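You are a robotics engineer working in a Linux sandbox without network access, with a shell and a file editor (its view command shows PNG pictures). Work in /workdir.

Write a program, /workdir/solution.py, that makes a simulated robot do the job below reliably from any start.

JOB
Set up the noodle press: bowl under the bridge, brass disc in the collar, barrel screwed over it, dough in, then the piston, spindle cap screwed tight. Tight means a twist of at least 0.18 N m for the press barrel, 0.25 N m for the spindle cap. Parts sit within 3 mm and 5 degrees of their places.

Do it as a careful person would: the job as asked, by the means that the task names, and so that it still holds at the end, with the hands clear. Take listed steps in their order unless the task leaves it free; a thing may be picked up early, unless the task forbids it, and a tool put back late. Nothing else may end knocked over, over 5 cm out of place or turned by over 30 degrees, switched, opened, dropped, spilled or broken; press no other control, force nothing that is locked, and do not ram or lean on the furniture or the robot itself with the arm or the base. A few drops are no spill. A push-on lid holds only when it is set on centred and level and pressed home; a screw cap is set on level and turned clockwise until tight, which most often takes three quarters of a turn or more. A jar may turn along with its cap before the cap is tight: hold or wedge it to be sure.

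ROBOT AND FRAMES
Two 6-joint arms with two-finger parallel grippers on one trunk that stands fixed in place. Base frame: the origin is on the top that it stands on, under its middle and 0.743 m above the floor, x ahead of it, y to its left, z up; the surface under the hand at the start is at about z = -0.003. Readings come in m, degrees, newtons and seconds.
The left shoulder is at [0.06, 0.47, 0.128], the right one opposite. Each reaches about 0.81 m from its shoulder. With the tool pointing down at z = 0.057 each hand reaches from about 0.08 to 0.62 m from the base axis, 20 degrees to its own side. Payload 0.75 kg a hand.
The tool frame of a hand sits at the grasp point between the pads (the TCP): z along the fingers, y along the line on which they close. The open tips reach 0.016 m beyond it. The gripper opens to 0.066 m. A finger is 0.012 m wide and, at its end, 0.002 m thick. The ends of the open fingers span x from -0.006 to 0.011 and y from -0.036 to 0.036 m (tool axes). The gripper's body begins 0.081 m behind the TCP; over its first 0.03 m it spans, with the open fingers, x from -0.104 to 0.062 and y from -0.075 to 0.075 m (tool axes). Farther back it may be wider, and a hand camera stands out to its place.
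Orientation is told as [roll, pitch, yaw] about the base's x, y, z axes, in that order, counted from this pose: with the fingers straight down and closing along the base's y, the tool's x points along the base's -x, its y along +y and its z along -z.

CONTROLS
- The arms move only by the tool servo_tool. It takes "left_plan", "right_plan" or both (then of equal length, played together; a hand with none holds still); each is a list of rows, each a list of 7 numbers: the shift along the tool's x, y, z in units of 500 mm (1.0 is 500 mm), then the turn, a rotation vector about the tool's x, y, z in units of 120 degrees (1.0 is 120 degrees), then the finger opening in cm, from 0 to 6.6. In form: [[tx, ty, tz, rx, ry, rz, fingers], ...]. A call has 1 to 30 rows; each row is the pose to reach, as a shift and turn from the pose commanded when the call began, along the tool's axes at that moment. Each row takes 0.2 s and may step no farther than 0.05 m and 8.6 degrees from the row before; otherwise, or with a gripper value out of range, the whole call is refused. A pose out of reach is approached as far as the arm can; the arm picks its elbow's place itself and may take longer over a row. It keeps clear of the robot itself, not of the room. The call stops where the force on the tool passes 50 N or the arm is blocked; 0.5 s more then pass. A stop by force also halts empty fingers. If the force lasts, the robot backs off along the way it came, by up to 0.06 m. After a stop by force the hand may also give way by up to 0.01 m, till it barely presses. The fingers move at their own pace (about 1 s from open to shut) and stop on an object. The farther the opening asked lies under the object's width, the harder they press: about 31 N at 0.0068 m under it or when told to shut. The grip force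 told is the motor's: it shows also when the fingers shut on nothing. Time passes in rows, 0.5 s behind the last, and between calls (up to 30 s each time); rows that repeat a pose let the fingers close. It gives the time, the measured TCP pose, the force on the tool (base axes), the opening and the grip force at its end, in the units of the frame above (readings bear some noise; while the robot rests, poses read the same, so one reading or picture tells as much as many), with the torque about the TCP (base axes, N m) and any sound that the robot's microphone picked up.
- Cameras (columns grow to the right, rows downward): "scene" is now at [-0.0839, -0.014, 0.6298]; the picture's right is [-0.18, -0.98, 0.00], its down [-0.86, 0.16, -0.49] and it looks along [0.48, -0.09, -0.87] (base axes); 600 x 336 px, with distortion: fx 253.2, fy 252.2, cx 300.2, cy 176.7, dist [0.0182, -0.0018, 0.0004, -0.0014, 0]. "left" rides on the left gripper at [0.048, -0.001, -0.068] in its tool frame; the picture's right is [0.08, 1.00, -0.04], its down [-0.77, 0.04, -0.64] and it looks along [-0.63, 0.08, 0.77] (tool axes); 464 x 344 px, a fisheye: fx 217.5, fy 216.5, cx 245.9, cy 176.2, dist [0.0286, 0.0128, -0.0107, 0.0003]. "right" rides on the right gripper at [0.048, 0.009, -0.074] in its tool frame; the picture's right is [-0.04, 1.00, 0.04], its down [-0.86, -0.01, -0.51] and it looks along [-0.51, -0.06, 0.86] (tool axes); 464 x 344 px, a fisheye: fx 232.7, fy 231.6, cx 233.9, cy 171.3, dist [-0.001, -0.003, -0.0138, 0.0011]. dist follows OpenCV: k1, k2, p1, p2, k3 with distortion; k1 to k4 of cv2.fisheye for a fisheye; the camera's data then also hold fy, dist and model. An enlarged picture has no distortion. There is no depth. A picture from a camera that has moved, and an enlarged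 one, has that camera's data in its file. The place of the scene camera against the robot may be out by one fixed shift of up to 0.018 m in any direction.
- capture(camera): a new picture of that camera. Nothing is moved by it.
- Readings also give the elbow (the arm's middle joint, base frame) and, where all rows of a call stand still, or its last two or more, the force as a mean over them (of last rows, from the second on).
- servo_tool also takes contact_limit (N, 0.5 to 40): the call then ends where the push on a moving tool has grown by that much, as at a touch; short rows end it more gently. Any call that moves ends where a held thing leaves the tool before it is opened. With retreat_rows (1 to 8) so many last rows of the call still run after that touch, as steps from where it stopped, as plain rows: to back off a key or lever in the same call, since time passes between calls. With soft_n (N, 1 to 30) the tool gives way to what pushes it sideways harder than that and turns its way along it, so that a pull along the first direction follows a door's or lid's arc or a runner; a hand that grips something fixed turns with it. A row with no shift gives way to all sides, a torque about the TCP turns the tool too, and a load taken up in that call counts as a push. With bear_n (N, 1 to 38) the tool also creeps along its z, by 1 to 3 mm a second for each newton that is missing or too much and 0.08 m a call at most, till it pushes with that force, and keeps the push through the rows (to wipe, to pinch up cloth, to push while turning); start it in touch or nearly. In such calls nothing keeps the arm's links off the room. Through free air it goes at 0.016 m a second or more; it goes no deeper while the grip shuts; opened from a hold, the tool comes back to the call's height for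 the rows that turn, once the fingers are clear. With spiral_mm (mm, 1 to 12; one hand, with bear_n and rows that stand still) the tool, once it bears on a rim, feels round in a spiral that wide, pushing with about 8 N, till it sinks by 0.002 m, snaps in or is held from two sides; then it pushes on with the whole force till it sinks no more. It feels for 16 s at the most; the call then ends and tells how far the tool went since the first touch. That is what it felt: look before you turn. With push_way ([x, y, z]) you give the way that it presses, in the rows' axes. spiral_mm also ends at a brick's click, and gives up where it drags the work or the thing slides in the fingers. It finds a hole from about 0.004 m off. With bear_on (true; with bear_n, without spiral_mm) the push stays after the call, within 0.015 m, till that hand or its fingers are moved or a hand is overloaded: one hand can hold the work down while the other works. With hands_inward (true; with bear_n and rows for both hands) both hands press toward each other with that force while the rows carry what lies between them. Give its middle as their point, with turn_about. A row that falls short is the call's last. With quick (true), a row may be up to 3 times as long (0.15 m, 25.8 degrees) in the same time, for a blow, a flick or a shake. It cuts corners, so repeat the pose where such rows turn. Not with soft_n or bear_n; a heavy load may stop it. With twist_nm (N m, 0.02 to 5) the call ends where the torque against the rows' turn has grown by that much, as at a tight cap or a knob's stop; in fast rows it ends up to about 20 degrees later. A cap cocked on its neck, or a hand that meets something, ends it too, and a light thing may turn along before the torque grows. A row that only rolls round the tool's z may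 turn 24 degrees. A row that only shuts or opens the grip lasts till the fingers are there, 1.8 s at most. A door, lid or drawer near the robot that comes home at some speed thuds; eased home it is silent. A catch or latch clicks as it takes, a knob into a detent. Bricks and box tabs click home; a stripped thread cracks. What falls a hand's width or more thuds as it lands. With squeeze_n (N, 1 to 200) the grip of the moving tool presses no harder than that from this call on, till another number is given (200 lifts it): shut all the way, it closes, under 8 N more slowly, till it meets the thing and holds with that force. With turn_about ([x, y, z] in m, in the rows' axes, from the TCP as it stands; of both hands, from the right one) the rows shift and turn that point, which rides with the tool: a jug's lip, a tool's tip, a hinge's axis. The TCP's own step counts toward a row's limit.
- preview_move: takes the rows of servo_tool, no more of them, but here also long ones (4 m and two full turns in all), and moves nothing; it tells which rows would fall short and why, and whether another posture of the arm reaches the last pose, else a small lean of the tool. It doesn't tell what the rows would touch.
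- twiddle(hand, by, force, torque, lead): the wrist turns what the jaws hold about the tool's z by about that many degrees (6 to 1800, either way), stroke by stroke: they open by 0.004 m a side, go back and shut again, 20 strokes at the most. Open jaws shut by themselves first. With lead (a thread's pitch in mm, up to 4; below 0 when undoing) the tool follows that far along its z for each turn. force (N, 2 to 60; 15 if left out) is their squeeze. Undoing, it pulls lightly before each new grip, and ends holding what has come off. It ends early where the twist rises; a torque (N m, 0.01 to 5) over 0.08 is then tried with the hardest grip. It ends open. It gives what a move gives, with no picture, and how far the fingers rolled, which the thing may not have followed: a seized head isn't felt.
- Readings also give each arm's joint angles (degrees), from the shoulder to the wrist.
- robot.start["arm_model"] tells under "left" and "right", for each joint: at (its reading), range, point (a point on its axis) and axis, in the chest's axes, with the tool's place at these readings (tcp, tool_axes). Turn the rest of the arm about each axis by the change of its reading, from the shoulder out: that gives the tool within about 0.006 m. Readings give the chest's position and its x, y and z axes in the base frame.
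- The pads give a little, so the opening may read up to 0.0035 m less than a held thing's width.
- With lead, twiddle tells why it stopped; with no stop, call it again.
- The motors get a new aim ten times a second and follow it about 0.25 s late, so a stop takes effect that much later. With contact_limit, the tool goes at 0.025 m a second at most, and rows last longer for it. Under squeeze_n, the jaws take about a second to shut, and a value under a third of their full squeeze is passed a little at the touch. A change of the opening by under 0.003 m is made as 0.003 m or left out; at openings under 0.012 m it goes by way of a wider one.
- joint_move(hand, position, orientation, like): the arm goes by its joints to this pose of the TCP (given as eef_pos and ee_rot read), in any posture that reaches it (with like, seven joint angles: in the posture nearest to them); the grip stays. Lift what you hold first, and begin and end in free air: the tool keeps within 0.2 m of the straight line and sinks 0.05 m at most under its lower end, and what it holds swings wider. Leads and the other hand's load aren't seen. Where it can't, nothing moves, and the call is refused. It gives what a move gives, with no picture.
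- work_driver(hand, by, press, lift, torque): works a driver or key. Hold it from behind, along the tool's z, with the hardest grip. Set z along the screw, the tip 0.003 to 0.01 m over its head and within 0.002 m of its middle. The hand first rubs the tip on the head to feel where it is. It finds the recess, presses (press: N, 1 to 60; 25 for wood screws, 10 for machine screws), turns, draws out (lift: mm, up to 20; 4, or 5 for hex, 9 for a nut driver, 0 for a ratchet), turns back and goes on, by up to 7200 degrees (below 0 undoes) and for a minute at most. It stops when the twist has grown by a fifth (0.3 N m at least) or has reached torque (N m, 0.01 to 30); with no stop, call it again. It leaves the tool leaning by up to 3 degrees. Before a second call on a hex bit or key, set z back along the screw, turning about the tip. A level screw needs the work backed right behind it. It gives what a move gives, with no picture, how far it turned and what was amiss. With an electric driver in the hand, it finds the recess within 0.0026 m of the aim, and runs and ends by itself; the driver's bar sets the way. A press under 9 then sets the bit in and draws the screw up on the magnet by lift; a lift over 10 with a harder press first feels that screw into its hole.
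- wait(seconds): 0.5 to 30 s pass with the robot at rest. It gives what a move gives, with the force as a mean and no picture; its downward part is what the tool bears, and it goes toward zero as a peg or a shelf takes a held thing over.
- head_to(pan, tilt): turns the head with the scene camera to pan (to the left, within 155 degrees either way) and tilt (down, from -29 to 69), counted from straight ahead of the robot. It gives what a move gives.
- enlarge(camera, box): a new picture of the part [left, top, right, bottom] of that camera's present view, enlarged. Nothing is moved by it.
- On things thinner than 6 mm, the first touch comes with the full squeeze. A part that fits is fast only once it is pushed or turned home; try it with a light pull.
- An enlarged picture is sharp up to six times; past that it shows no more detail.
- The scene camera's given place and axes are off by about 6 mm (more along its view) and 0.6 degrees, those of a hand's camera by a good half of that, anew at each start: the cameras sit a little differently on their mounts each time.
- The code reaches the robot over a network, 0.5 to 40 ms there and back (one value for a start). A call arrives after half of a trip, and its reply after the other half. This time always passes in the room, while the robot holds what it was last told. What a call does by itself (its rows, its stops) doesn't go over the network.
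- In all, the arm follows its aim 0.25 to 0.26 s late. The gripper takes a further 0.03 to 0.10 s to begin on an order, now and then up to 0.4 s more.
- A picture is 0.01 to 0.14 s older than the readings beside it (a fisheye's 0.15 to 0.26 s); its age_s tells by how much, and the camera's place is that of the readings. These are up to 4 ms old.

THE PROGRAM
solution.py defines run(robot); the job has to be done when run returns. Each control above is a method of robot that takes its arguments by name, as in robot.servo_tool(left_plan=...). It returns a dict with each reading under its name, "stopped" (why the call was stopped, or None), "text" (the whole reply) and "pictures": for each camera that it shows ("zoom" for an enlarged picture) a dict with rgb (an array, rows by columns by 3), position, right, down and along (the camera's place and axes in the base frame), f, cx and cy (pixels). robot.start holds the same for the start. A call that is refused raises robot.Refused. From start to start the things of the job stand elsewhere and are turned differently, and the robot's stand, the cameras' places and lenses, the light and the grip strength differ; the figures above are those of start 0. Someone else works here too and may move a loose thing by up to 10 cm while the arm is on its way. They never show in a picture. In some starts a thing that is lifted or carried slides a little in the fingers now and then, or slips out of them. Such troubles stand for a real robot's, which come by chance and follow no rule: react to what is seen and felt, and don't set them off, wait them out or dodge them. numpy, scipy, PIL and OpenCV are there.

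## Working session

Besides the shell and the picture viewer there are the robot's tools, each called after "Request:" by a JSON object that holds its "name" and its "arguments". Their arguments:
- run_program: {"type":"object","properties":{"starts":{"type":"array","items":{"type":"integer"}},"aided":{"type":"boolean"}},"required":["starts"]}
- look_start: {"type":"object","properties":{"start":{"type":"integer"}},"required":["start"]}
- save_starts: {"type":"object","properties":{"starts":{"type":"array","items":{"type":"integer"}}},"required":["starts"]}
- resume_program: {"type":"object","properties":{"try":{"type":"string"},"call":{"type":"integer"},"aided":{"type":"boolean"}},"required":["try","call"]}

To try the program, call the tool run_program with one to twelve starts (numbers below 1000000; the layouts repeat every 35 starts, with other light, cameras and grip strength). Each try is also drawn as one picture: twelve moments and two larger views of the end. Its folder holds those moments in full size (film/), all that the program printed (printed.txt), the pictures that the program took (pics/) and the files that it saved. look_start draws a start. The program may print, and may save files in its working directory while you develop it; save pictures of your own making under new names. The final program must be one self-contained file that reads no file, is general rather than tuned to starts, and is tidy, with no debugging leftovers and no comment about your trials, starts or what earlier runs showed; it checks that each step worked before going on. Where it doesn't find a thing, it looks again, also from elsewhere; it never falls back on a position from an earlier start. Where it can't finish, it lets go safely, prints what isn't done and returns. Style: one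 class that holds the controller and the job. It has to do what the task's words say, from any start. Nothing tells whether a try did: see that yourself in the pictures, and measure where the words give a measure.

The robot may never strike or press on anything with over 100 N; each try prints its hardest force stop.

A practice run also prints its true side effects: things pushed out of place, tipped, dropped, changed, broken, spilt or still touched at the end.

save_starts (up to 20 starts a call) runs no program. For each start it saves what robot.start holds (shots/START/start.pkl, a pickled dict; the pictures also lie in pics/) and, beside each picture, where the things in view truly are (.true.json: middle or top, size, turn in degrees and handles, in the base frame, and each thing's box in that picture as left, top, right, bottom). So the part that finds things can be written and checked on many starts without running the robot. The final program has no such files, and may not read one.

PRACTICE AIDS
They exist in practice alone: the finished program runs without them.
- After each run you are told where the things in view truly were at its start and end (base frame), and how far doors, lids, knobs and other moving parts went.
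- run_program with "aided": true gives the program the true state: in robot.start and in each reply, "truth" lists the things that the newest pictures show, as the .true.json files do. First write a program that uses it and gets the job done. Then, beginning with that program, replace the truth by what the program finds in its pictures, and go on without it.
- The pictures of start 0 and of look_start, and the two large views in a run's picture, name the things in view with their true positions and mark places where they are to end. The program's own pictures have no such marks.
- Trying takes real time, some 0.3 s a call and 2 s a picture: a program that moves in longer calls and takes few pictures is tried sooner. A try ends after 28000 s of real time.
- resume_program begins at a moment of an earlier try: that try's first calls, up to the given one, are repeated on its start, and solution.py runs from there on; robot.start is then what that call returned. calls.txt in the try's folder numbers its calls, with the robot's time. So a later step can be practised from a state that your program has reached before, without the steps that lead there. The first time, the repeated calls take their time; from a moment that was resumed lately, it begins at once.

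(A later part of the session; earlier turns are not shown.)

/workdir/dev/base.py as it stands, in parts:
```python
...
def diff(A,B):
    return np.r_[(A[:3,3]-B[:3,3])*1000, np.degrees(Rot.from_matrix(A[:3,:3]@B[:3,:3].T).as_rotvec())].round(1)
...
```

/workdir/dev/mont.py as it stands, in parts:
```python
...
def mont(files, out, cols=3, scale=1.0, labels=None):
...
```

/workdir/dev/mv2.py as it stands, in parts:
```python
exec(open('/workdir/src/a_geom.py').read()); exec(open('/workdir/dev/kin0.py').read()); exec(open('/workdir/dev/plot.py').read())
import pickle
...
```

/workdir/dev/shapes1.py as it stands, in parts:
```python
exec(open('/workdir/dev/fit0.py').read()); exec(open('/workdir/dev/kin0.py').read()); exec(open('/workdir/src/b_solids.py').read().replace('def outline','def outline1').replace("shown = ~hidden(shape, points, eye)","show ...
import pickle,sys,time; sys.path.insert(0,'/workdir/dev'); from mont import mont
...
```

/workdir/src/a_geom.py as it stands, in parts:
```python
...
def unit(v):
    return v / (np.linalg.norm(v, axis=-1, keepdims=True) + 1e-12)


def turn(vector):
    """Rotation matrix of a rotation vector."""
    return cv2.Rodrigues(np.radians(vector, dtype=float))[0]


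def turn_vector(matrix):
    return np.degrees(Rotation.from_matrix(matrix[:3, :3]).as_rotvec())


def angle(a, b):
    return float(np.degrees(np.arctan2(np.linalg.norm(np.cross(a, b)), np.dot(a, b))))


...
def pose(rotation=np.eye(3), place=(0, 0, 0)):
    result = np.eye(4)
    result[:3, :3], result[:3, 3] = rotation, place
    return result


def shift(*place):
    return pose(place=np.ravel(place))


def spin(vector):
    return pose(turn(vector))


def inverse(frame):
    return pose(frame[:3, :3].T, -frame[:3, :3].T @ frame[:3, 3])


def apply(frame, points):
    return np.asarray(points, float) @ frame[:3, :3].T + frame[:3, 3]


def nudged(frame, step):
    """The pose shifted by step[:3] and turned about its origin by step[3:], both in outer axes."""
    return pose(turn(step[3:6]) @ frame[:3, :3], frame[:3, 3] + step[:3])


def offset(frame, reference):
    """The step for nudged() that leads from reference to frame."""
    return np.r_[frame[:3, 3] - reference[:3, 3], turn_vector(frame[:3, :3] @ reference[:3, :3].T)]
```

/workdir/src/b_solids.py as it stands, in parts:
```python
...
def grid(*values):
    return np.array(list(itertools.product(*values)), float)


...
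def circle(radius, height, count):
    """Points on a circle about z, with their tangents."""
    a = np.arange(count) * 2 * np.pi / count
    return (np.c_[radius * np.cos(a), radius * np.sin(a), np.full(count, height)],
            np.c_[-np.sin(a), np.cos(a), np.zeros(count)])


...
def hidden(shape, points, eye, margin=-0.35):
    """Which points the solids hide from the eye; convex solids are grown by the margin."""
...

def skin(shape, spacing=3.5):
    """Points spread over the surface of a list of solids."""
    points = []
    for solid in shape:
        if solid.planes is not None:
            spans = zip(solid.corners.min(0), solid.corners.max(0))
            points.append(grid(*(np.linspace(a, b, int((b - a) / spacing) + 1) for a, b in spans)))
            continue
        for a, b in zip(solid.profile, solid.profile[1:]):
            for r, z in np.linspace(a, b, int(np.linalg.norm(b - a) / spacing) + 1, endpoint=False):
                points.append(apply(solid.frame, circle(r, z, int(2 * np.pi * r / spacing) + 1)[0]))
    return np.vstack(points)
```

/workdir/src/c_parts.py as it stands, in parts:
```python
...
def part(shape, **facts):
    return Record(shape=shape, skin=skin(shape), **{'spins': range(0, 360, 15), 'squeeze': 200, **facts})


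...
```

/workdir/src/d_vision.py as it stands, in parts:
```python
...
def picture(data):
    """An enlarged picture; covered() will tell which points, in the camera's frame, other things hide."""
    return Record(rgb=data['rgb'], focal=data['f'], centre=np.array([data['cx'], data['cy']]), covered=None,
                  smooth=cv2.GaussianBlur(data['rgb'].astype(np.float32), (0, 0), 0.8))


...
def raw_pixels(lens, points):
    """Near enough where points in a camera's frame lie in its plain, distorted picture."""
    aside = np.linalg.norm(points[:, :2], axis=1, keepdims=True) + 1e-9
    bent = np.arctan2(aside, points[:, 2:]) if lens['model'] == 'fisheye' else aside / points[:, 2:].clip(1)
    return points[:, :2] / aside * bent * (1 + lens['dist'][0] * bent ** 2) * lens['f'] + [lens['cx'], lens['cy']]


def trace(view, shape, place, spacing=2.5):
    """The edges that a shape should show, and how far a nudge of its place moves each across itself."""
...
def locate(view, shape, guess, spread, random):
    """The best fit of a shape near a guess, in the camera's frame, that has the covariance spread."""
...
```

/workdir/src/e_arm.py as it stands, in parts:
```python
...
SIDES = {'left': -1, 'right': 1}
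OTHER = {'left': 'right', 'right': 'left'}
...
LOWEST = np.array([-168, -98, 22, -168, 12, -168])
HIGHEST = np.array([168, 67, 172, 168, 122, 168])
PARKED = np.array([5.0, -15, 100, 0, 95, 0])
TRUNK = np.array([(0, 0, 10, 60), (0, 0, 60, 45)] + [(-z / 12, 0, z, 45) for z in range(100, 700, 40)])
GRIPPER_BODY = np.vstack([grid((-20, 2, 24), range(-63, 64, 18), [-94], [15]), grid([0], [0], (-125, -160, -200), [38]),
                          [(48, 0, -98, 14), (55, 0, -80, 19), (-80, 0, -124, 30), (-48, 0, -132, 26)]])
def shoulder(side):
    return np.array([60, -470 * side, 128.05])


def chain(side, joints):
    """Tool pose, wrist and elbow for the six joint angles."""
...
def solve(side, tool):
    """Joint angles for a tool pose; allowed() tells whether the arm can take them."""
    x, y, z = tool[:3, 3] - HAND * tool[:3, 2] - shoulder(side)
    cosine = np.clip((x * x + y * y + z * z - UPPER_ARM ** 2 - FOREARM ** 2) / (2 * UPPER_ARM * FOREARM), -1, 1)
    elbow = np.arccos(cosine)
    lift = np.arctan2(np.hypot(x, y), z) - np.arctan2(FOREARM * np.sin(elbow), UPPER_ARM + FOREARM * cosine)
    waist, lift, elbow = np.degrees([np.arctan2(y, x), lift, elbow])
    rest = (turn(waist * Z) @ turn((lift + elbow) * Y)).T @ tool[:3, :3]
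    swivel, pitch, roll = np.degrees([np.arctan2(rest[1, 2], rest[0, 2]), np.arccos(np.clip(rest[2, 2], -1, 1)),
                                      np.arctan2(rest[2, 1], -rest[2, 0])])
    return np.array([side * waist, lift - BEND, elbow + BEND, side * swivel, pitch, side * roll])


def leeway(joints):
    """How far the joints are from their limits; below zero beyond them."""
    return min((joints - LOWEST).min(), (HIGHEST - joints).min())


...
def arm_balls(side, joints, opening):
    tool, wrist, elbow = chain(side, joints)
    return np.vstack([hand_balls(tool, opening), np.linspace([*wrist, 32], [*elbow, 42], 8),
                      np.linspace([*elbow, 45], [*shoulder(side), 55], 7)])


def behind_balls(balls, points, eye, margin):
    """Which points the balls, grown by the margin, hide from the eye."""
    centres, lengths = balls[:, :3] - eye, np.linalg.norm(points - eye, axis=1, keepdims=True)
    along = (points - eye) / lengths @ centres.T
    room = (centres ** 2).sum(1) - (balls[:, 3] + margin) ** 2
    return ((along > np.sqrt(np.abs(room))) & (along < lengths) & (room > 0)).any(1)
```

```bash
cd /workdir; python3 - <<'E'
p='/workdir/src/e_arm.py'; s=open(p).read()
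s=s.replace('''TRUNK = np.array([(0, 0, 10, 60), (0, 0, 60, 45)] + [(-z / 12, 0, z, 45) for z in range(100, 700, 40)])
''','''TRUNK = np.vstack([[(0, 0, 10, 60)], [(-z / 12, 0, z, 42) for z in range(60, 700, 40)],
                   grid([60], (-470, 470), (30, 80, 128), [62])])
''').replace('''np.linspace([*elbow, 45], [*shoulder(side), 55], 7)])''','''np.linspace([*elbow, 45], [*shoulder(side), 55], 7)[:3]])''').replace("allowed() tells","leeway() tells")
open(p,'w').write(s)
E
cat > src/f_belief.py <<'E'


# ---------------------------------------------------------------- the controller and the job

class Setback(Exception):
    """A step did not work out and has to be taken up again."""


class NoodlePress:
    def __init__(self, robot):
        self.robot = robot
        self.random = np.random.default_rng(0)
        self.state, self.covariance, self.nodes = np.zeros(0), np.zeros((0, 0)), {}
        self.board = None
        self.add('size', [2.5])
        self.add('scene camera', [7, 7, 9, 0.5, 0.5, 0.5], camera_pose(robot.start['pictures']['scene']))
        self.arms = {}
        for hand, side in SIDES.items():
            tool = tool_pose(robot.start, hand)
            self.arms[hand] = Record(side=side, reading=solve(side, tool), command=solve(side, tool), opening=66,
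                                     width=66, load=None, friction=np.array([0.18, 0.5, 0.35, 0.18, 0.18, 0.12]))
            self.add(hand, [0.8, 1, 1, 2, 2, 2, *SLACK])
            self.add(hand + ' camera', [2.5, 2.5, 2.5, 0.3, 0.3, 0.3],
                     inverse(tool) @ camera_pose(robot.start['pictures'][hand]), hand)

    # ------------------------------------------------------------ belief: a Kalman filter over a tree of frames

    def add(self, name, doubts, local=np.eye(4), parent=None):
        """Starts the belief about something afresh, with these standard deviations."""
        if name not in self.nodes:
            self.nodes[name] = Record(slot=slice(len(self.state), len(self.state) + len(doubts)))
            self.state, self.covariance = np.pad(self.state, (0, len(doubts))), np.pad(self.covariance, (0, len(doubts)))
        node = self.nodes[name]
        node.local, node.parent = local, parent
        self.state[node.slot] = self.covariance[node.slot] = self.covariance[:, node.slot] = 0
        self.covariance[node.slot, node.slot] = np.diag(np.square(doubts))

    def size(self):
        return 1 + self.state[0] / 100

    def joints(self, hand):
        """The true joint angles: their readings, plus fixed offsets, plus a slack that changes with the posture."""
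        return self.arms[hand].reading + self.state[self.nodes[hand].slot].reshape(2, 6).sum(0)

    def frame(self, name, within=None):
        if within:
            return inverse(self.frame(within)) @ self.frame(name)
        if name in SIDES:
            return chain(SIDES[name], self.joints(name))[0]
        node = self.nodes[name]
        local = nudged(node.local, self.state[node.slot])
        return self.frame(node.parent) @ local if node.parent else local

    def slopes(self, quantity):
        """Derivative by the state of the pose that quantity() gives."""
        state, middle = self.state, quantity()
        result = np.zeros((6, len(state)))
        for i, step in enumerate(np.eye(len(state)) * 0.01):
            self.state = state + step
            moved = quantity()
            if not np.array_equal(moved, middle):
                result[:, i] = offset(moved, middle) / 0.01
        self.state = state
        return result

    def fuse(self, slopes, surprise, information):
        """Takes in a measured pose that lies by surprise off the believed one."""
        across = self.covariance @ slopes.T
        gain = across @ information @ np.linalg.inv(np.eye(6) + slopes @ across @ information)
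        self.state = self.state + gain @ surprise
        self.covariance -= gain @ across.T
        self.covariance = (self.covariance + self.covariance.T) / 2

    def attach(self, name, parent):
        """From now on the part moves with the parent."""
        node, local = self.nodes[name], self.frame(name, parent)
        change = np.eye(len(self.state))
        change[node.slot] = self.slopes(lambda: self.frame(name, parent))
        self.covariance = change @ self.covariance @ change.T
        node.local, node.parent, self.state[node.slot] = local, parent, 0

    def loosen(self, name, shifts, turns, pivot=None):
        """Allows that a part has moved about this much along and about its parent's axes."""
        node = self.nodes[name]
        steps = np.diag(np.r_[np.ones(3) * shifts, np.ones(3) * turns])
        if pivot is not None:
            steps[3:, :3] = np.cross(np.radians(steps[3:, 3:]), self.frame(name, node.parent)[:3, 3] - pivot)
        self.covariance[node.slot, node.slot] += steps.T @ steps

    def read(self, reply):
        for hand, arm in self.arms.items():
            reading, told = solve(arm.side, tool_pose(reply, hand)), np.delete(reply[hand + '_joint angles'], 2)
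            reading = reading if np.abs(reading - told).max() < 1 else told
            kept = np.exp(-0.005 - np.abs(reading - arm.reading).max() / 30)
            slack = slice(self.nodes[hand].slot.start + 6, self.nodes[hand].slot.stop)
            self.state[slack] *= kept
            self.covariance[slack] *= kept
            self.covariance[:, slack] *= kept
            self.covariance[slack, slack] += (1 - kept ** 2) * np.diag(np.square(SLACK))
            arm.reading, arm.width = reading, 1000 * reply[hand + '_width']

    def parts(self, but=()):
        return [name for name in PARTS if name in self.nodes and name not in but]

    def points(self, name, within=None):
        return apply(self.frame(name, within), PARTS[name].skin * self.size())

    def floor(self, points, margin=0):
        """Height of the board or the table under the points."""
        inside = (np.abs(apply(inverse(self.board.frame), points)[..., :2]) < self.board.half + margin).all(-1)
        return self.board.frame[2, 3] - BOARD * ~inside
E
cat > src/g_look.py <<'E'

    # ------------------------------------------------------------ looking

    def snap(self, camera, points):
        """An enlarged picture round the points; None if they are out of view."""
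        lens = self.robot.start['pictures'][camera]
        points = apply(inverse(self.frame(camera + ' camera')), points)
        pixels = raw_pixels(lens, points)
        per_mm = lens['f'] / np.linalg.norm(points.mean(0))
        middle, half = (pixels.max(0) + pixels.min(0)) / 2, np.ptp(pixels, axis=0) / 2 + 8 * per_mm
        half = np.maximum(half, max(50 * per_mm, 30))
        low, high = (np.clip(middle + k * half, 0, lens['rgb'].shape[1::-1]).astype(int) for k in (-1, 1))
        if (high - low).min() < 20:
            return None
        try:
            return picture(self.robot.enlarge(camera=camera, box=np.r_[low, high].tolist())['pictures']['zoom'])
        except self.robot.Refused:
            return None

    def cover(self, eye, name, postures=None):
        """A function that tells which points the arms and the other parts hide from the eye."""
        postures = {hand: self.joints(hand) for hand in SIDES} | (postures or {})
        balls = np.vstack([arm_balls(arm.side, postures[hand], arm.width) for hand, arm in self.arms.items()])
        others = [(other, inverse(self.frame(other)) / self.size()) for other in self.parts(but=[name])]

        def covered(points):
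            result = behind_balls(balls, points, eye, 2)
            for other, inward in others:
                ends, start = apply(inward, points), apply(inward, eye)
                near = ~result & passes_near(PARTS[other].skin, ends, start)
                if near.any():
                    result[near] = hidden(PARTS[other].shape, ends[near], start)
            return result
        return covered

    def sighting(self, camera, name):
        """The pose in a camera's frame at which a part of nominal size would look like the real one."""
        return scaled(self.frame(name, camera + ' camera'), 1 / self.size())

    def measure(self, camera, view, name):
        """Fits a part to a picture near where it is believed to be, and takes that in if it matches."""
        eye, size = self.frame(camera + ' camera'), self.size()
        covered = self.cover(eye[:3, 3], name)
        view.covered = lambda points: covered(apply(eye, points * size))
        guess, slopes = self.sighting(camera, name), self.slopes(lambda: self.sighting(camera, name))
        spread = slopes @ self.covariance @ slopes.T
        fit = locate(view, PARTS[name].shape, guess, spread, self.random)
        if fit.score >= MATCH:
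            surprise = offset(fit.place, guess)
            information = fit.information @ np.linalg.inv(np.eye(6) + 0.15 ** 2 * fit.information)
            fit.oddness = surprise @ information @ np.linalg.solve(np.eye(6) + spread @ information, surprise)
            if fit.oddness > 25:
                self.loosen(name, np.linalg.norm(surprise[:3]), np.linalg.norm(surprise[3:]))
            self.fuse(slopes, surprise, information)
        return fit

    def look(self, camera, *names, margin=0):
        """Measures parts in one picture and returns those that it showed."""
        points = np.vstack([self.points(name)[::7] for name in names])
        view = self.snap(camera, points + margin * unit(points - points.mean(0)))
        return [name for name in names if view and self.measure(camera, view, name).score >= MATCH]

    def vantages(self, hand, centre):
        """Postures in which a hand's camera has a point in view, ahead of the fingertips."""
        found = []
        for bearing, dip, roll, distance in grid(range(0, 360, 20), (25, 45, 70), (0, 90, 180, 270), (110, 180, 280)):
            tool = shift(centre) @ spin(bearing * Z) @ spin((90 + dip) * Y) @ spin(roll * Z) @ shift(-25, 0, -distance)
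            joints = solve(SIDES[hand], tool)
            if leeway(joints) > 8:
                found.append(Record(joints=joints, dip=dip, distance=distance, eye=apply(tool, (50, 0, -72))))
        return found

    def calibrate(self, hand):
        """Looks at the stand from postures that differ widely, which shows how arm and camera are off."""
        choices, taken, seen = self.vantages(hand, self.points('stand').mean(0)), [], 0
        room = self.room(hand)
        choices = [c.joints for c in choices if c.dip > 30 and self.clearance(hand, room, c.joints) > 40]
        for _ in range(6):
            here = self.joints(hand)
            taken.append(max(choices, key=lambda joints: -0.4 * np.abs(joints - here).max() + min(
                [np.abs(joints - other).clip(max=80).sum() for other in taken], default=0)))
            self.travel(hand, taken[-1])
            seen += len(self.look(hand, 'stand', margin=15 if seen else 45))
            if seen == 3:
                return
        raise Setback('the stand is not seen')

    def watch(self, hand, centre, names):
        """Takes a free hand to where its camera shows the parts well from the side."""
        room, here, rated = self.room(hand), self.joints(hand), []

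        def effort(choice):
            return choice.distance / 200 + choice.dip / 60 + np.abs(choice.joints - here).max() / 150
        for choice in sorted(self.vantages(hand, centre), key=effort):
            if len(rated) < 12 and self.clearance(hand, room, choice.joints) > 35:
                blocked = [self.cover(choice.eye, name, {hand: choice.joints})(self.points(name)[::11]).mean()
                           for name in names]
                rated.append((effort(choice) + 3 * sum(blocked), choice.joints))
        if rated:
            self.travel(hand, min(rated, key=lambda item: item[0])[1])
E
cat > src/h_move.py <<'E'

    # ------------------------------------------------------------ moving

    def room(self, hand, but=(), partner=True):
        """What a hand has to keep clear of."""
        other = self.arms[OTHER[hand]]
        posture = self.joints(OTHER[hand]) if partner else PARKED
        names = self.parts(but=[*but, self.arms[hand].load])
        return Record(tree=cKDTree(np.vstack([self.points(name) for name in names] + [TRUNK[:1, :3]])),
                      robot=np.vstack([TRUNK, arm_balls(other.side, posture, other.width)]))

    def clearance(self, hand, room, joints, opening=66, load=None):
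        """The least gap round an arm in a posture; load are the points of what it holds, in the tool's frame."""
        balls = arm_balls(SIDES[hand], joints, opening)
        if load is not None:
            balls = np.vstack([balls, np.c_[apply(chain(SIDES[hand], joints)[0], load), np.full(len(load), 3)]])
        centres = balls[:, :3]
        gaps = [room.tree.query(centres, distance_upper_bound=90)[0], centres[:, 2] - self.floor(centres, 4),
                (cdist(centres, room.robot[:, :3]) - room.robot[:, 3]).min(1) - 15]
        return (np.min(gaps, 0) - balls[:, 3]).min()

    def play(self, hand, path, touching=False, **options):
        """Runs an arm through true postures, each joint led by its friction; returns why it was stopped."""
        arm = self.arms[hand]
        path = np.array(path) - self.joints(hand) + arm.reading
        for piece in np.array_split(path, 1 + (len(path) - 1) // 29):
            origin, start, before, rows = inverse(chain(arm.side, arm.command)[0]), arm.reading, arm.reading, []
            heading = np.zeros(6)
            for joints in piece:
                moving = np.abs(joints - before) > 0.04
                heading = np.where(moving, np.sign(joints - before), heading)
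                arm.command = np.where(moving, joints + arm.friction * heading, arm.command)
                before = np.where(moving, joints, before)
                step = origin @ chain(arm.side, arm.command)[0]
                rows.append(np.r_[step[:3, 3] / 500, turn_vector(step) / 120, arm.opening / 10].tolist())
            reply = self.robot.servo_tool(**{hand + '_plan': rows + rows[-1:]}, **options)
            self.read(reply)
            if reply['stopped'] or not touching:
                lead = np.clip(arm.command - arm.reading, -arm.friction, arm.friction)
                arm.command = arm.reading + np.where(np.abs(arm.reading - start) > 0.3, arm.friction * heading, lead)
            if reply['stopped']:
                return reply['stopped']
        return None

    def feel_friction(self, hand):
        """Measures how far each joint trails its command, from the travel lost when it turns back."""
        arm, home, ends = self.arms[hand], self.joints(hand), []
        for way in (1, -1, 1):
            command = arm.command
            self.play(hand, np.linspace(self.joints(hand), home + way * np.array([2, 2, -2, 2, 2, 2]), 5)[1:], True)
            ends.append(arm.command - arm.reading)
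        arm.friction = (np.abs(ends[0] + ends[2] - 2 * ends[1]) / 4).clip(0.05, 1.2)
        arm.command = arm.reading + arm.friction * np.sign(arm.command - command)

    def steps(self, hand, postures):
        """Postures close enough together to be rows, along straight lines between the given ones."""
        path = []
        for a, b in zip(postures, postures[1:]):
            tools = [chain(SIDES[hand], joints)[0] for joints in np.linspace(a, b, 7)]
            moves = np.array([offset(*pair) for pair in zip(tools, tools[1:])]).reshape(-1, 2, 3)
            path += list(np.linspace(a, b, 2 + int(6 * (np.linalg.norm(moves, axis=2) / [30, 6]).max()))[1:])
        return path

    def travel(self, hand, goal):
        """Moves an arm to a posture through free air."""
        arm, start, room = self.arms[hand], self.joints(hand), self.room(hand)
        if np.abs(goal - start).max() < 0.5:
            return
        load = self.points(arm.load, hand)[::9] if arm.load else None

        def gap(joints):
            return self.clearance(hand, room, joints, max(arm.width, arm.opening), load)
        ends = [(start, gap(start) - 2), (goal, gap(goal) - 2)]
        routes = [[start, goal]]
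        for _ in range(150):
            bulge = self.random.uniform([-30, -50, -40, 0, -20, 0], [30, 0, 40, 0, 20, 0]) * self.random.uniform(0.2, 1)
            shares = np.sort(self.random.uniform(-0.2, 1.2, self.random.integers(1, 3)).clip(0, 1))
            routes.append([start, *((start + s * (goal - start) + bulge).clip(LOWEST, HIGHEST) for s in shares), goal])
        routes.sort(key=lambda route: np.linalg.norm(np.diff(route, axis=0), axis=1).sum())
        for margin, route in itertools.product((35, 15), routes):
            path = self.steps(hand, route)
            if all(gap(joints) > min(margin, *(least + 0.7 * np.abs(joints - end)[:3].max() for end, least in ends))
                   for joints in self.random.permutation(path)):
                return self.expect(not self.play(hand, path), 'a move was stopped')
        raise Setback('there is no free way')

    def reach(self, hand, tool, stride=20, corrections=0, **options):
        """Moves the tool straight to a pose, then corrects what the readings say is missing."""
        for attempt in range(1 + corrections):
            start = self.frame(hand)
            move = offset(tool, start)
            if attempt and np.linalg.norm(move) < 0.7:
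                break
            count = 1 + int(max(np.linalg.norm(move[:3]) / stride, np.linalg.norm(move[3:]) / 5))
            path = [solve(SIDES[hand], nudged(start, move * (i + 1) / count)) for i in range(count)]
            self.expect(min(map(leeway, path)) > -6, 'a pose is out of reach')
            self.expect(not self.play(hand, path, **options), 'a move was stopped')

    def grip(self, hand, opening, **options):
        self.arms[hand].opening = float(np.clip(opening, 0, 66))
        rows = [[0, 0, 0, 0, 0, 0, self.arms[hand].opening / 10]] * 3
        self.read(self.robot.servo_tool(**{hand + '_plan': rows}, **options))

    def park(self, hand):
        self.arms[hand].opening = 66
        if np.abs(self.joints(hand) - PARKED).max() > 5:
            self.travel(hand, PARKED)

    @staticmethod
    def expect(condition, otherwise):
        if not condition:
            raise Setback(otherwise)
E
cat > src/i_job.py <<'E'

    # ------------------------------------------------------------ planning grips

    def seat(self, name, above=0):
        return self.frame(PARTS[name].base) @ shift(0, 0, (PARTS[name].seat + above) * self.size())

    def span(self, name, spare):
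        """The opening that leaves this much to spare on either side of a part."""
        return min(66, PARTS[name].width * self.size() + 2 * spare)

    def strain(self, hand, room, tool, opening, rise):
        """How awkward it is to work at a tool pose, to rise from it and to back off; None if that can't be done."""
        postures = [solve(SIDES[hand], tool)]
        if leeway(postures[0]) < 0:
            return None
        postures += [solve(SIDES[hand], tool @ shift(0, 0, -back)) for back in (15, APPROACH)]
        postures.append(solve(SIDES[hand], shift(0, 0, rise) @ tool))
        free = min(map(leeway, postures))
        if free < 0 or np.ptp(postures, axis=0).max() > 45:
            return None
        gap = min(self.clearance(hand, room, joints, opening) for joints in postures[:2])
        if gap < -1:
            return None
        return 3 * np.exp(-gap / 2) + np.exp(-free / 8) + np.square(postures[0][[3, 5]] / 180).sum()

    def holds(self, name, place, rise, present=False):
        """For each hand and lean, the easiest way to hold a part at a place."""
        best = {}
        for hand in SIDES:
            room = self.room(hand, but=[] if present else [name], partner=False)
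            for (lean, grip), bearing in itertools.product(PARTS[name].grips.items(), PARTS[name].spins):
                grip = spin(bearing * Z) @ scaled(grip, self.size())
                cost = self.strain(hand, room, place @ grip, self.span(name, 7 if present else 4), rise)
                if cost is not None and cost < best.get((hand, lean), Record(cost=np.inf)).cost:
                    best[hand, lean] = Record(hand=hand, grip=grip, cost=cost)
        return best

    @staticmethod
    def leg(takes, puts):
        """The cheapest hold that serves at both ends of a carry, with its cost."""
        return min(((take.cost + puts[key].cost + (key[1] / 40) ** 2, take) for key, take in takes.items() if key in puts),
                   key=lambda item: item[0], default=(np.inf, None))

    # ------------------------------------------------------------ handling

    def pick(self, name, hold):
        hand, arm = hold.hand, self.arms[hold.hand]
        arm.opening = 66
        self.travel(hand, solve(arm.side, self.frame(name) @ hold.grip @ shift(0, 0, -APPROACH)))
        self.loosen(name, 1, 1)
        self.expect(self.look(hand, name, margin=15), f'the {name} is not where it was')
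        arm.opening = self.span(name, 7)
        self.reach(hand, self.frame(name) @ hold.grip @ shift(0, 0, -30), corrections=1)
        self.expect(self.look(hand, name), f'the {name} is not where it was')
        self.reach(hand, self.frame(name) @ hold.grip, stride=8, corrections=2)
        self.grip(hand, 0, squeeze_n=PARTS[name].squeeze)
        self.attach(name, hand)
        arm.load = name
        self.reach(hand, shift(0, 0, 40) @ self.frame(hand), stride=10)
        self.loosen(name, 1.5, 4, pivot=10 * Z)
        self.expect(self.look(hand, name, margin=10), f'the {name} is not in the hand')

    def carry(self, hand, place, rise):
        """Brings the held part to rise above a place, turned as suits the arm; returns that turn."""
        name, room, here = self.arms[hand].load, self.room(hand, partner=False), self.joints(hand)
        grip, rated = self.frame(hand, name), []
        for bearing in PARTS[name].spins:
            tool = place @ spin(bearing * Z) @ grip
            cost = self.strain(hand, room, shift(0, 0, 2) @ tool, self.span(name, 4), rise)
            if cost is not None:
                joints = solve(SIDES[hand], shift(rise * place[:3, 2]) @ tool)
                rated.append((cost + np.abs(joints - here).max() / 200, bearing, joints))
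        self.expect(rated, f'the {name} is held awkwardly')
        _, bearing, joints = min(rated)
        self.travel(hand, joints)
        return spin(bearing * Z)

    def insert(self, hand):
        name, other = self.arms[hand].load, OTHER[hand]
        facts = PARTS[name]
        turned = self.carry(hand, self.seat(name, facts.drop), facts.entry - facts.drop + 30)

        def aim(above):
            return self.seat(name, above) @ turned @ self.frame(hand, name)
        self.watch(other, self.seat(name, facts.entry)[:3, 3], [name, facts.base])
        for above in (12, 5, 4):
            self.loosen(name, 0.3, 0.5, pivot=10 * Z)
            for camera in (other, hand):
                self.look(camera, facts.base, name)
            self.reach(hand, aim(facts.entry + above), stride=6, corrections=2)
        self.look(other, facts.base, name)
        self.reach(hand, aim(facts.drop - 2), stride=3, touching=True)
        self.look(other, facts.base, name)
        self.release(hand, facts.base)
        for camera in (other, hand):
            self.look(camera, facts.base, name)

    def release(self, hand, onto):
        arm = self.arms[hand]
        name, arm.load = arm.load, None
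        self.attach(name, onto)
        self.grip(hand, self.span(name, 4), squeeze_n=200)
        self.loosen(name, 2, 2)
        self.reach(hand, self.frame(hand) @ shift(0, 0, -APPROACH), stride=10)
E
python3 - <<'E'
p='/workdir/src/a_geom.py'; s=open(p).read()
s=s.replace('''def apply(frame''','''def scaled(frame, factor):
    return pose(frame[:3, :3], frame[:3, 3] * factor)


def apply(frame''')
s+='''

def tool_pose(reply, hand):
    rotation = Rotation.from_euler('xyz', reply[hand + '_ee_rot'], degrees=True).as_matrix()
    return pose(rotation * [-1, 1, -1], 1000 * np.array(reply[hand + '_eef_pos']))


def camera_pose(data):
    rotation = Rotation.from_matrix(np.c_[data['right'], data['down'], data['along']]).as_matrix()
    return pose(rotation, 1000 * np.array(data['position']))
'''
open(p,'w').write(s)
p='/workdir/src/b_solids.py'; s=open(p).read()
s=s.replace('''def skin(''','''def passes_near(cloud, points, eye):
    """For which points the line of sight meets the ball round a cloud."""
    middle, radius = (cloud.max(0) + cloud.min(0)) / 2, np.linalg.norm(np.ptp(cloud, axis=0)) / 2
    return np.linalg.norm(np.cross(unit(points - eye), middle - eye), axis=1) < radius


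def skin(''')
open(p,'w').write(s)
p='/workdir/src/e_arm.py'; s=open(p).read()
s=s.replace('''PARKED =''','''SLACK = (0.08, 0.08, 0.08, 0.3, 0.25, 0.3)
PARKED =''')
open(p,'w').write(s)
p='/workdir/src/f_belief.py'; s=open(p).read()
s=s.replace('''class Setback''','''APPROACH = 55
BOARD = 9.7
MATCH = 0.35


class Setback''')
open(p,'w').write(s)
E
cat > dev/tail.py <<'E'


import pickle,time,traceback,os
np.set_printoptions(suppress=True,precision=2,linewidth=200)
TRUE={'noodle press stand':'stand','blue-rimmed bowl':'bowl','press bridge':'bridge','brass noodle disc':'disc','rice dough roll':'dough','green piston':'piston','press barrel':'barrel','spindle cap':'cap','slotted steel disc':'spare disc'}
def tpose(t):
    c=np.array(t['centre'])*1000; R=turn(t['yaw']*Z)
    if t['tilt']>45: R=R@turn(t['tilt']*X)
    return pose(R,c-R[:,2]*t['size'][2]*500)
class Spy:
    def __init__(s,r): s._r=r; s.start=r.start; s.Refused=r.Refused; s.n=0; s.truth={}; s.last=r.start; s.t=0; s.take(r.start)
    def take(s,r):
        s.fresh=set()
        for t in r.get('truth') or []: s.truth[TRUE.get(t['name'],t['name'])]=t; s.fresh.add(TRUE.get(t['name']))
        if 'left_width' in r: s.last=r; s.t=r['time']
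    def __getattr__(s,k):
        def f(**kw):
            s.n+=1; r=getattr(s._r,k)(**kw); s.take(r)
            if r.get('stopped'): LOG('STOPPED',s.n,r['stopped'])
            if k=='servo_tool':
                x=[l for l in r['text'].split('\n') if l and not l.startswith(('time','left_','right_','chest','head','left joints','right joints'))]
                if x: LOG('TEXT',s.n,x)
            return r
        return f
LOGF=[]
def LOG(*a):
    if not LOGF: LOGF.append(open('log.txt','w'))
    print(*a,file=LOGF[0],flush=True)
class Dev(NoodlePress):
    def __init__(s,robot):
        s.fits=[]; s.moves=[]; s.t0=time.time(); super().__init__(Spy(robot))
    def err(s,name):
        t=s.robot.truth.get(name)
        if not t or name not in s.robot.fresh: return ''
        T=s.frame(name); c=apply(T,[0,0,PARTS[name].skin[:,2].max()/2*s.size()])
        return f"err {c-np.array(t['centre'])*1000} tilt {angle(T[:3,2],Z):.1f}/{t['tilt']}"
    def measure(s,camera,view,name,*a,**k):
        g=s.sighting(camera,name); t0=time.process_time()
        sl=s.slopes(lambda:s.sighting(camera,name)); sp=sl@s.covariance@sl.T
        snap=pickle.dumps({k:getattr(s,k) for k in('state','nodes','arms','board')})
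        f=super().measure(camera,view,name,*a,**k)
        LOG(f'  {s.robot.n} look {camera} {name} sc {f.score:.2f}',*([f'sh {f.share:.2f} odd {getattr(f,"oddness",-1):.0f} d',offset(f.place,g).round(1)] if f.score else []),s.err(name),f'{time.process_time()-t0:.2f}s')
        s.fits.append(dict(n=s.robot.n,camera=camera,name=name,guess=g,spread=sp,fit=vars(f),focal=view.focal,centre=view.centre,snap=snap,truth=s.robot.truth.get(name),px=trace(view,PARTS[name].shape,f.place if f.score else g).pixels.astype(np.float32)))
        return f
    def play(s,hand,path,touching=False,**k):
        a=s.arms[hand]; q0=a.reading; want=path[-1]-s.joints(hand)+a.reading; c0=a.command
        r=super().play(hand,path,touching,**k)
        e=offset(chain(a.side,a.reading)[0],chain(a.side,want)[0]); m=offset(chain(a.side,want)[0],chain(a.side,q0)[0])
        LOG(f'  {s.robot.n} move {hand} n{len(path)} t{s.robot.t}',m[:3].round(1),'miss',e.round(1),'F',s.robot.last[hand+'_contact_force'],'w',round(a.width,1),k or '')
        s.moves.append(dict(h=hand,q0=q0,want=want,q=a.reading,c0=c0,c=a.command,n=len(path),touching=touching,load=a.load,fr=a.friction,F=s.robot.last[hand+'_contact_force'],M=s.robot.last[hand+'_ft_torque'],call=s.robot.n))
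        return r
    def grip(s,hand,opening,**k):
        r=super().grip(hand,opening,**k); LOG(f'  {s.robot.n} grip {hand} {opening:.1f} ->',s.arms[hand].width,s.robot.last[hand+'_grip_force']); return r
    def cheat(s):
        for n,t in s.robot.truth.items():
            if n in PARTS: s.add(n,[3,3,3,2,2,2],tpose(t))
        b=s.robot.truth['blue board']; s.board=Record(frame=pose(turn(b['yaw']*Z),np.array(b['centre'])*1000+[0,0,b['size'][2]*500]),half=np.array(b['size'][:2])*500)
    def note(s,*a): LOG(f'== {s.robot.n} t{s.robot.t} real{time.time()-s.t0:.0f} cpu{time.process_time():.0f}',*a)
    def checkpoint(s,tag):
        s.note('checkpoint',tag); pickle.dump(({k:v for k,v in vars(s).items() if k not in('robot','fits','moves','t0')},{c:{k:(v if k!='rgb' else np.zeros(v.shape,np.uint8)) for k,v in p.items()} for c,p in s.robot.start['pictures'].items()},s.robot.n),open(f'ck_{s.robot.n}_{tag}.pkl','wb'))
    def save(s): pickle.dump(s.fits,open('fits.pkl','wb')); pickle.dump(s.moves,open('moves.pkl','wb'))
def restore(robot):
    import base64,zlib
    d,p,n=pickle.loads(zlib.decompress(base64.b64decode(CK))); s=Dev.__new__(Dev); vars(s).update(d); s.fits=[]; s.moves=[]; s.t0=time.time()
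    s.robot=Spy(robot); s.robot.n=n; s.robot.start={**robot.start,'pictures':p}; return s
def run(robot):
    s=restore(robot) if 'CK' in globals() else Dev(robot)
    try: main(s)
    except Exception: LOG(traceback.format_exc()); print(traceback.format_exc()[-600:])
    s.note('end'); s.save()
E
cat > dev/mk.py <<'E'
# mk.py [exp.py [checkpoint.pkl]] : builds solution.py
import sys,glob,base64,zlib
s=''.join(open(f).read() for f in sorted(glob.glob('/workdir/src/*.py')))
if len(sys.argv)>1: s+=open('/workdir/dev/tail.py').read()+open(sys.argv[1]).read()
if len(sys.argv)>2: s+='\nCK=%r\n'%base64.b64encode(zlib.compress(open(sys.argv[2],'rb').read())).decode()
compile(s,'solution.py','exec'); open('/workdir/solution.py','w').write(s); print(s.count('\n'),'lines',len(s))
E
cat > dev/e1.py <<'E'
def main(s):
    s.cheat()
    for h in SIDES: s.feel_friction(h); s.note(h,s.arms[h].friction)
    for h in SIDES: s.park(h)
    for h in SIDES:
        s.calibrate(h); s.park(h); s.note(h,s.size(),s.state[s.nodes[h].slot],s.state[s.nodes[h+' camera'].slot],np.sqrt(np.diag(s.covariance))[s.nodes[h+' camera'].slot])
    for name in ('bowl','bridge','disc','barrel'):
        s.checkpoint(name); f=PARTS[name]
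        cost,hold=s.leg(s.holds(name,s.frame(name),40,True),s.holds(name,s.seat(name,f.drop),f.entry-f.drop+30)); s.note(name,cost,hold and hold.hand)
        s.park(OTHER[hold.hand]); s.pick(name,hold); s.insert(hold.hand)
    s.checkpoint('screw')
E
cat > dev/ov.py <<'E'
# ov.py run first last [cols scale]: overlays of the fits
import sys,pickle,glob,cv2,numpy as np
sys.path.insert(0,'/workdir/dev'); from mont import mont
run=sorted(glob.glob('/workdir/runs/'+sys.argv[1]+'*'))[0]; F=pickle.load(open(run+'/fits.pkl','rb'))
ns=sorted({f['n'] for f in F}); ns=[n for n in ns if int(sys.argv[2])<=n<=int(sys.argv[3])] if ',' not in sys.argv[2] else [int(x) for x in sys.argv[2].split(',') if x]
cols=int(sys.argv[4]) if len(sys.argv)>4 else 4; k=float(sys.argv[5]) if len(sys.argv)>5 else .85
ims=[];lab=[]
for n in ns:
    im=cv2.resize(cv2.imread(f'{run}/pics/{n:03d}_zoom.png'),None,fx=k,fy=k,interpolation=cv2.INTER_AREA if k<1 else cv2.INTER_CUBIC); l=str(n)
    for f in F:
        if f['n']==n:
            for u in f['px']: cv2.circle(im,tuple((((u+.5)*k-.5)*16).astype(int)),10,(0,255,0) if 'oddness' in f['fit'] else (255,0,255),-1,cv2.LINE_AA,4)
            l+=f" {f['name']} {f['fit']['score']:.2f}"; c=f['camera']
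    ims.append(im); lab.append(l+' '+c)
mont(ims,'/workdir/view/a.png',cols,1,lab)
E
python3 dev/mk.py dev/e1.py
```

```text
968 lines 50205
```

Request:
{"name": "run_program", "arguments": {"starts": [0], "aided": true}}

```text
start 0: the program ran to its end; ended at 223 s after 164 calls; force stops 0; side effects: the hand isn't clear of np barrel; picture: runs/011_start0/film.png
truly, at the start (base frame, m): noodle press stand middle [0.188, -0.08, 0.051], turned 43.0 degrees; blue-rimmed bowl middle [0.157, -0.283, 0.028], turned 125.0 degrees; press bridge middle [0.39, -0.171, 0.015], turned 63.0 degrees; brass noodle disc middle [0.457, 0.087, 0.014], turned -85.0 degrees; rice dough roll middle [0.359, 0.248, 0.027], turned 150.0 degrees; green piston middle [0.505, 0.23, 0.018], turned 15.0 degrees; press barrel middle [0.245, 0.125, 0.032], turned 83.0 degrees; spindle cap middle [0.27, 0.309, 0.017], turned -94.0 degrees; blue board middle [0.308, -0.058, 0.002], turned 80.0 degrees; slotted steel disc middle [0.419, 0.003, 0.014], turned 80.0 degrees
truly, at the end (base frame, m): noodle press stand middle [0.188, -0.08, 0.051], turned 43.0 degrees; blue-rimmed bowl middle [0.19, -0.081, 0.041], turned 147.0 degrees; press bridge middle [0.189, -0.08, 0.08], turned 43.0 degrees; brass noodle disc middle [0.189, -0.08, 0.09], turned -138.0 degrees; rice dough roll middle [0.359, 0.248, 0.027], turned 150.0 degrees; green piston middle [0.505, 0.23, 0.018], turned 15.0 degrees; press barrel middle [0.189, -0.08, 0.129], turned 40.0 degrees; spindle cap middle [0.27, 0.309, 0.017], turned -94.0 degrees; blue board middle [0.308, -0.058, 0.002], turned 80.0 degrees; slotted steel disc middle [0.419, 0.003, 0.014], turned 80.0 degrees
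truly, parts that move: red gift box left inner wall turns from 90 (shut) to 0 (open) degrees: -0 at the start, -0 to -0 on the way, -0 at the end; red gift box left wall top turns from 90 (shut) to 0 (open) degrees: -0 at the start, -0 to -0 on the way, -0 at the end; red gift box left outer wall turns from 90 (shut) to 0 (open) degrees: -0 at the start, -0 to -0 on the way, -0 at the end; red gift box left back ear turns from 90 (shut) to 0 (open) degrees: 0 at the start, 0 to 0 on the way, 0 at the end; red gift box left lid wing turns from 90 (shut) to 0 (open) degrees: 0 at the start, 0 to 0 on the way, 0 at the end; red gift box left front ear turns from 90 (shut) to 0 (open) degrees: -0 at the start, -0 to -0 on the way, -0 at the end; red gift box back wall turns from 90 (shut) to 0 (open) degrees: -0 at the start, -0 to -0 on the way, -0 at the end
```

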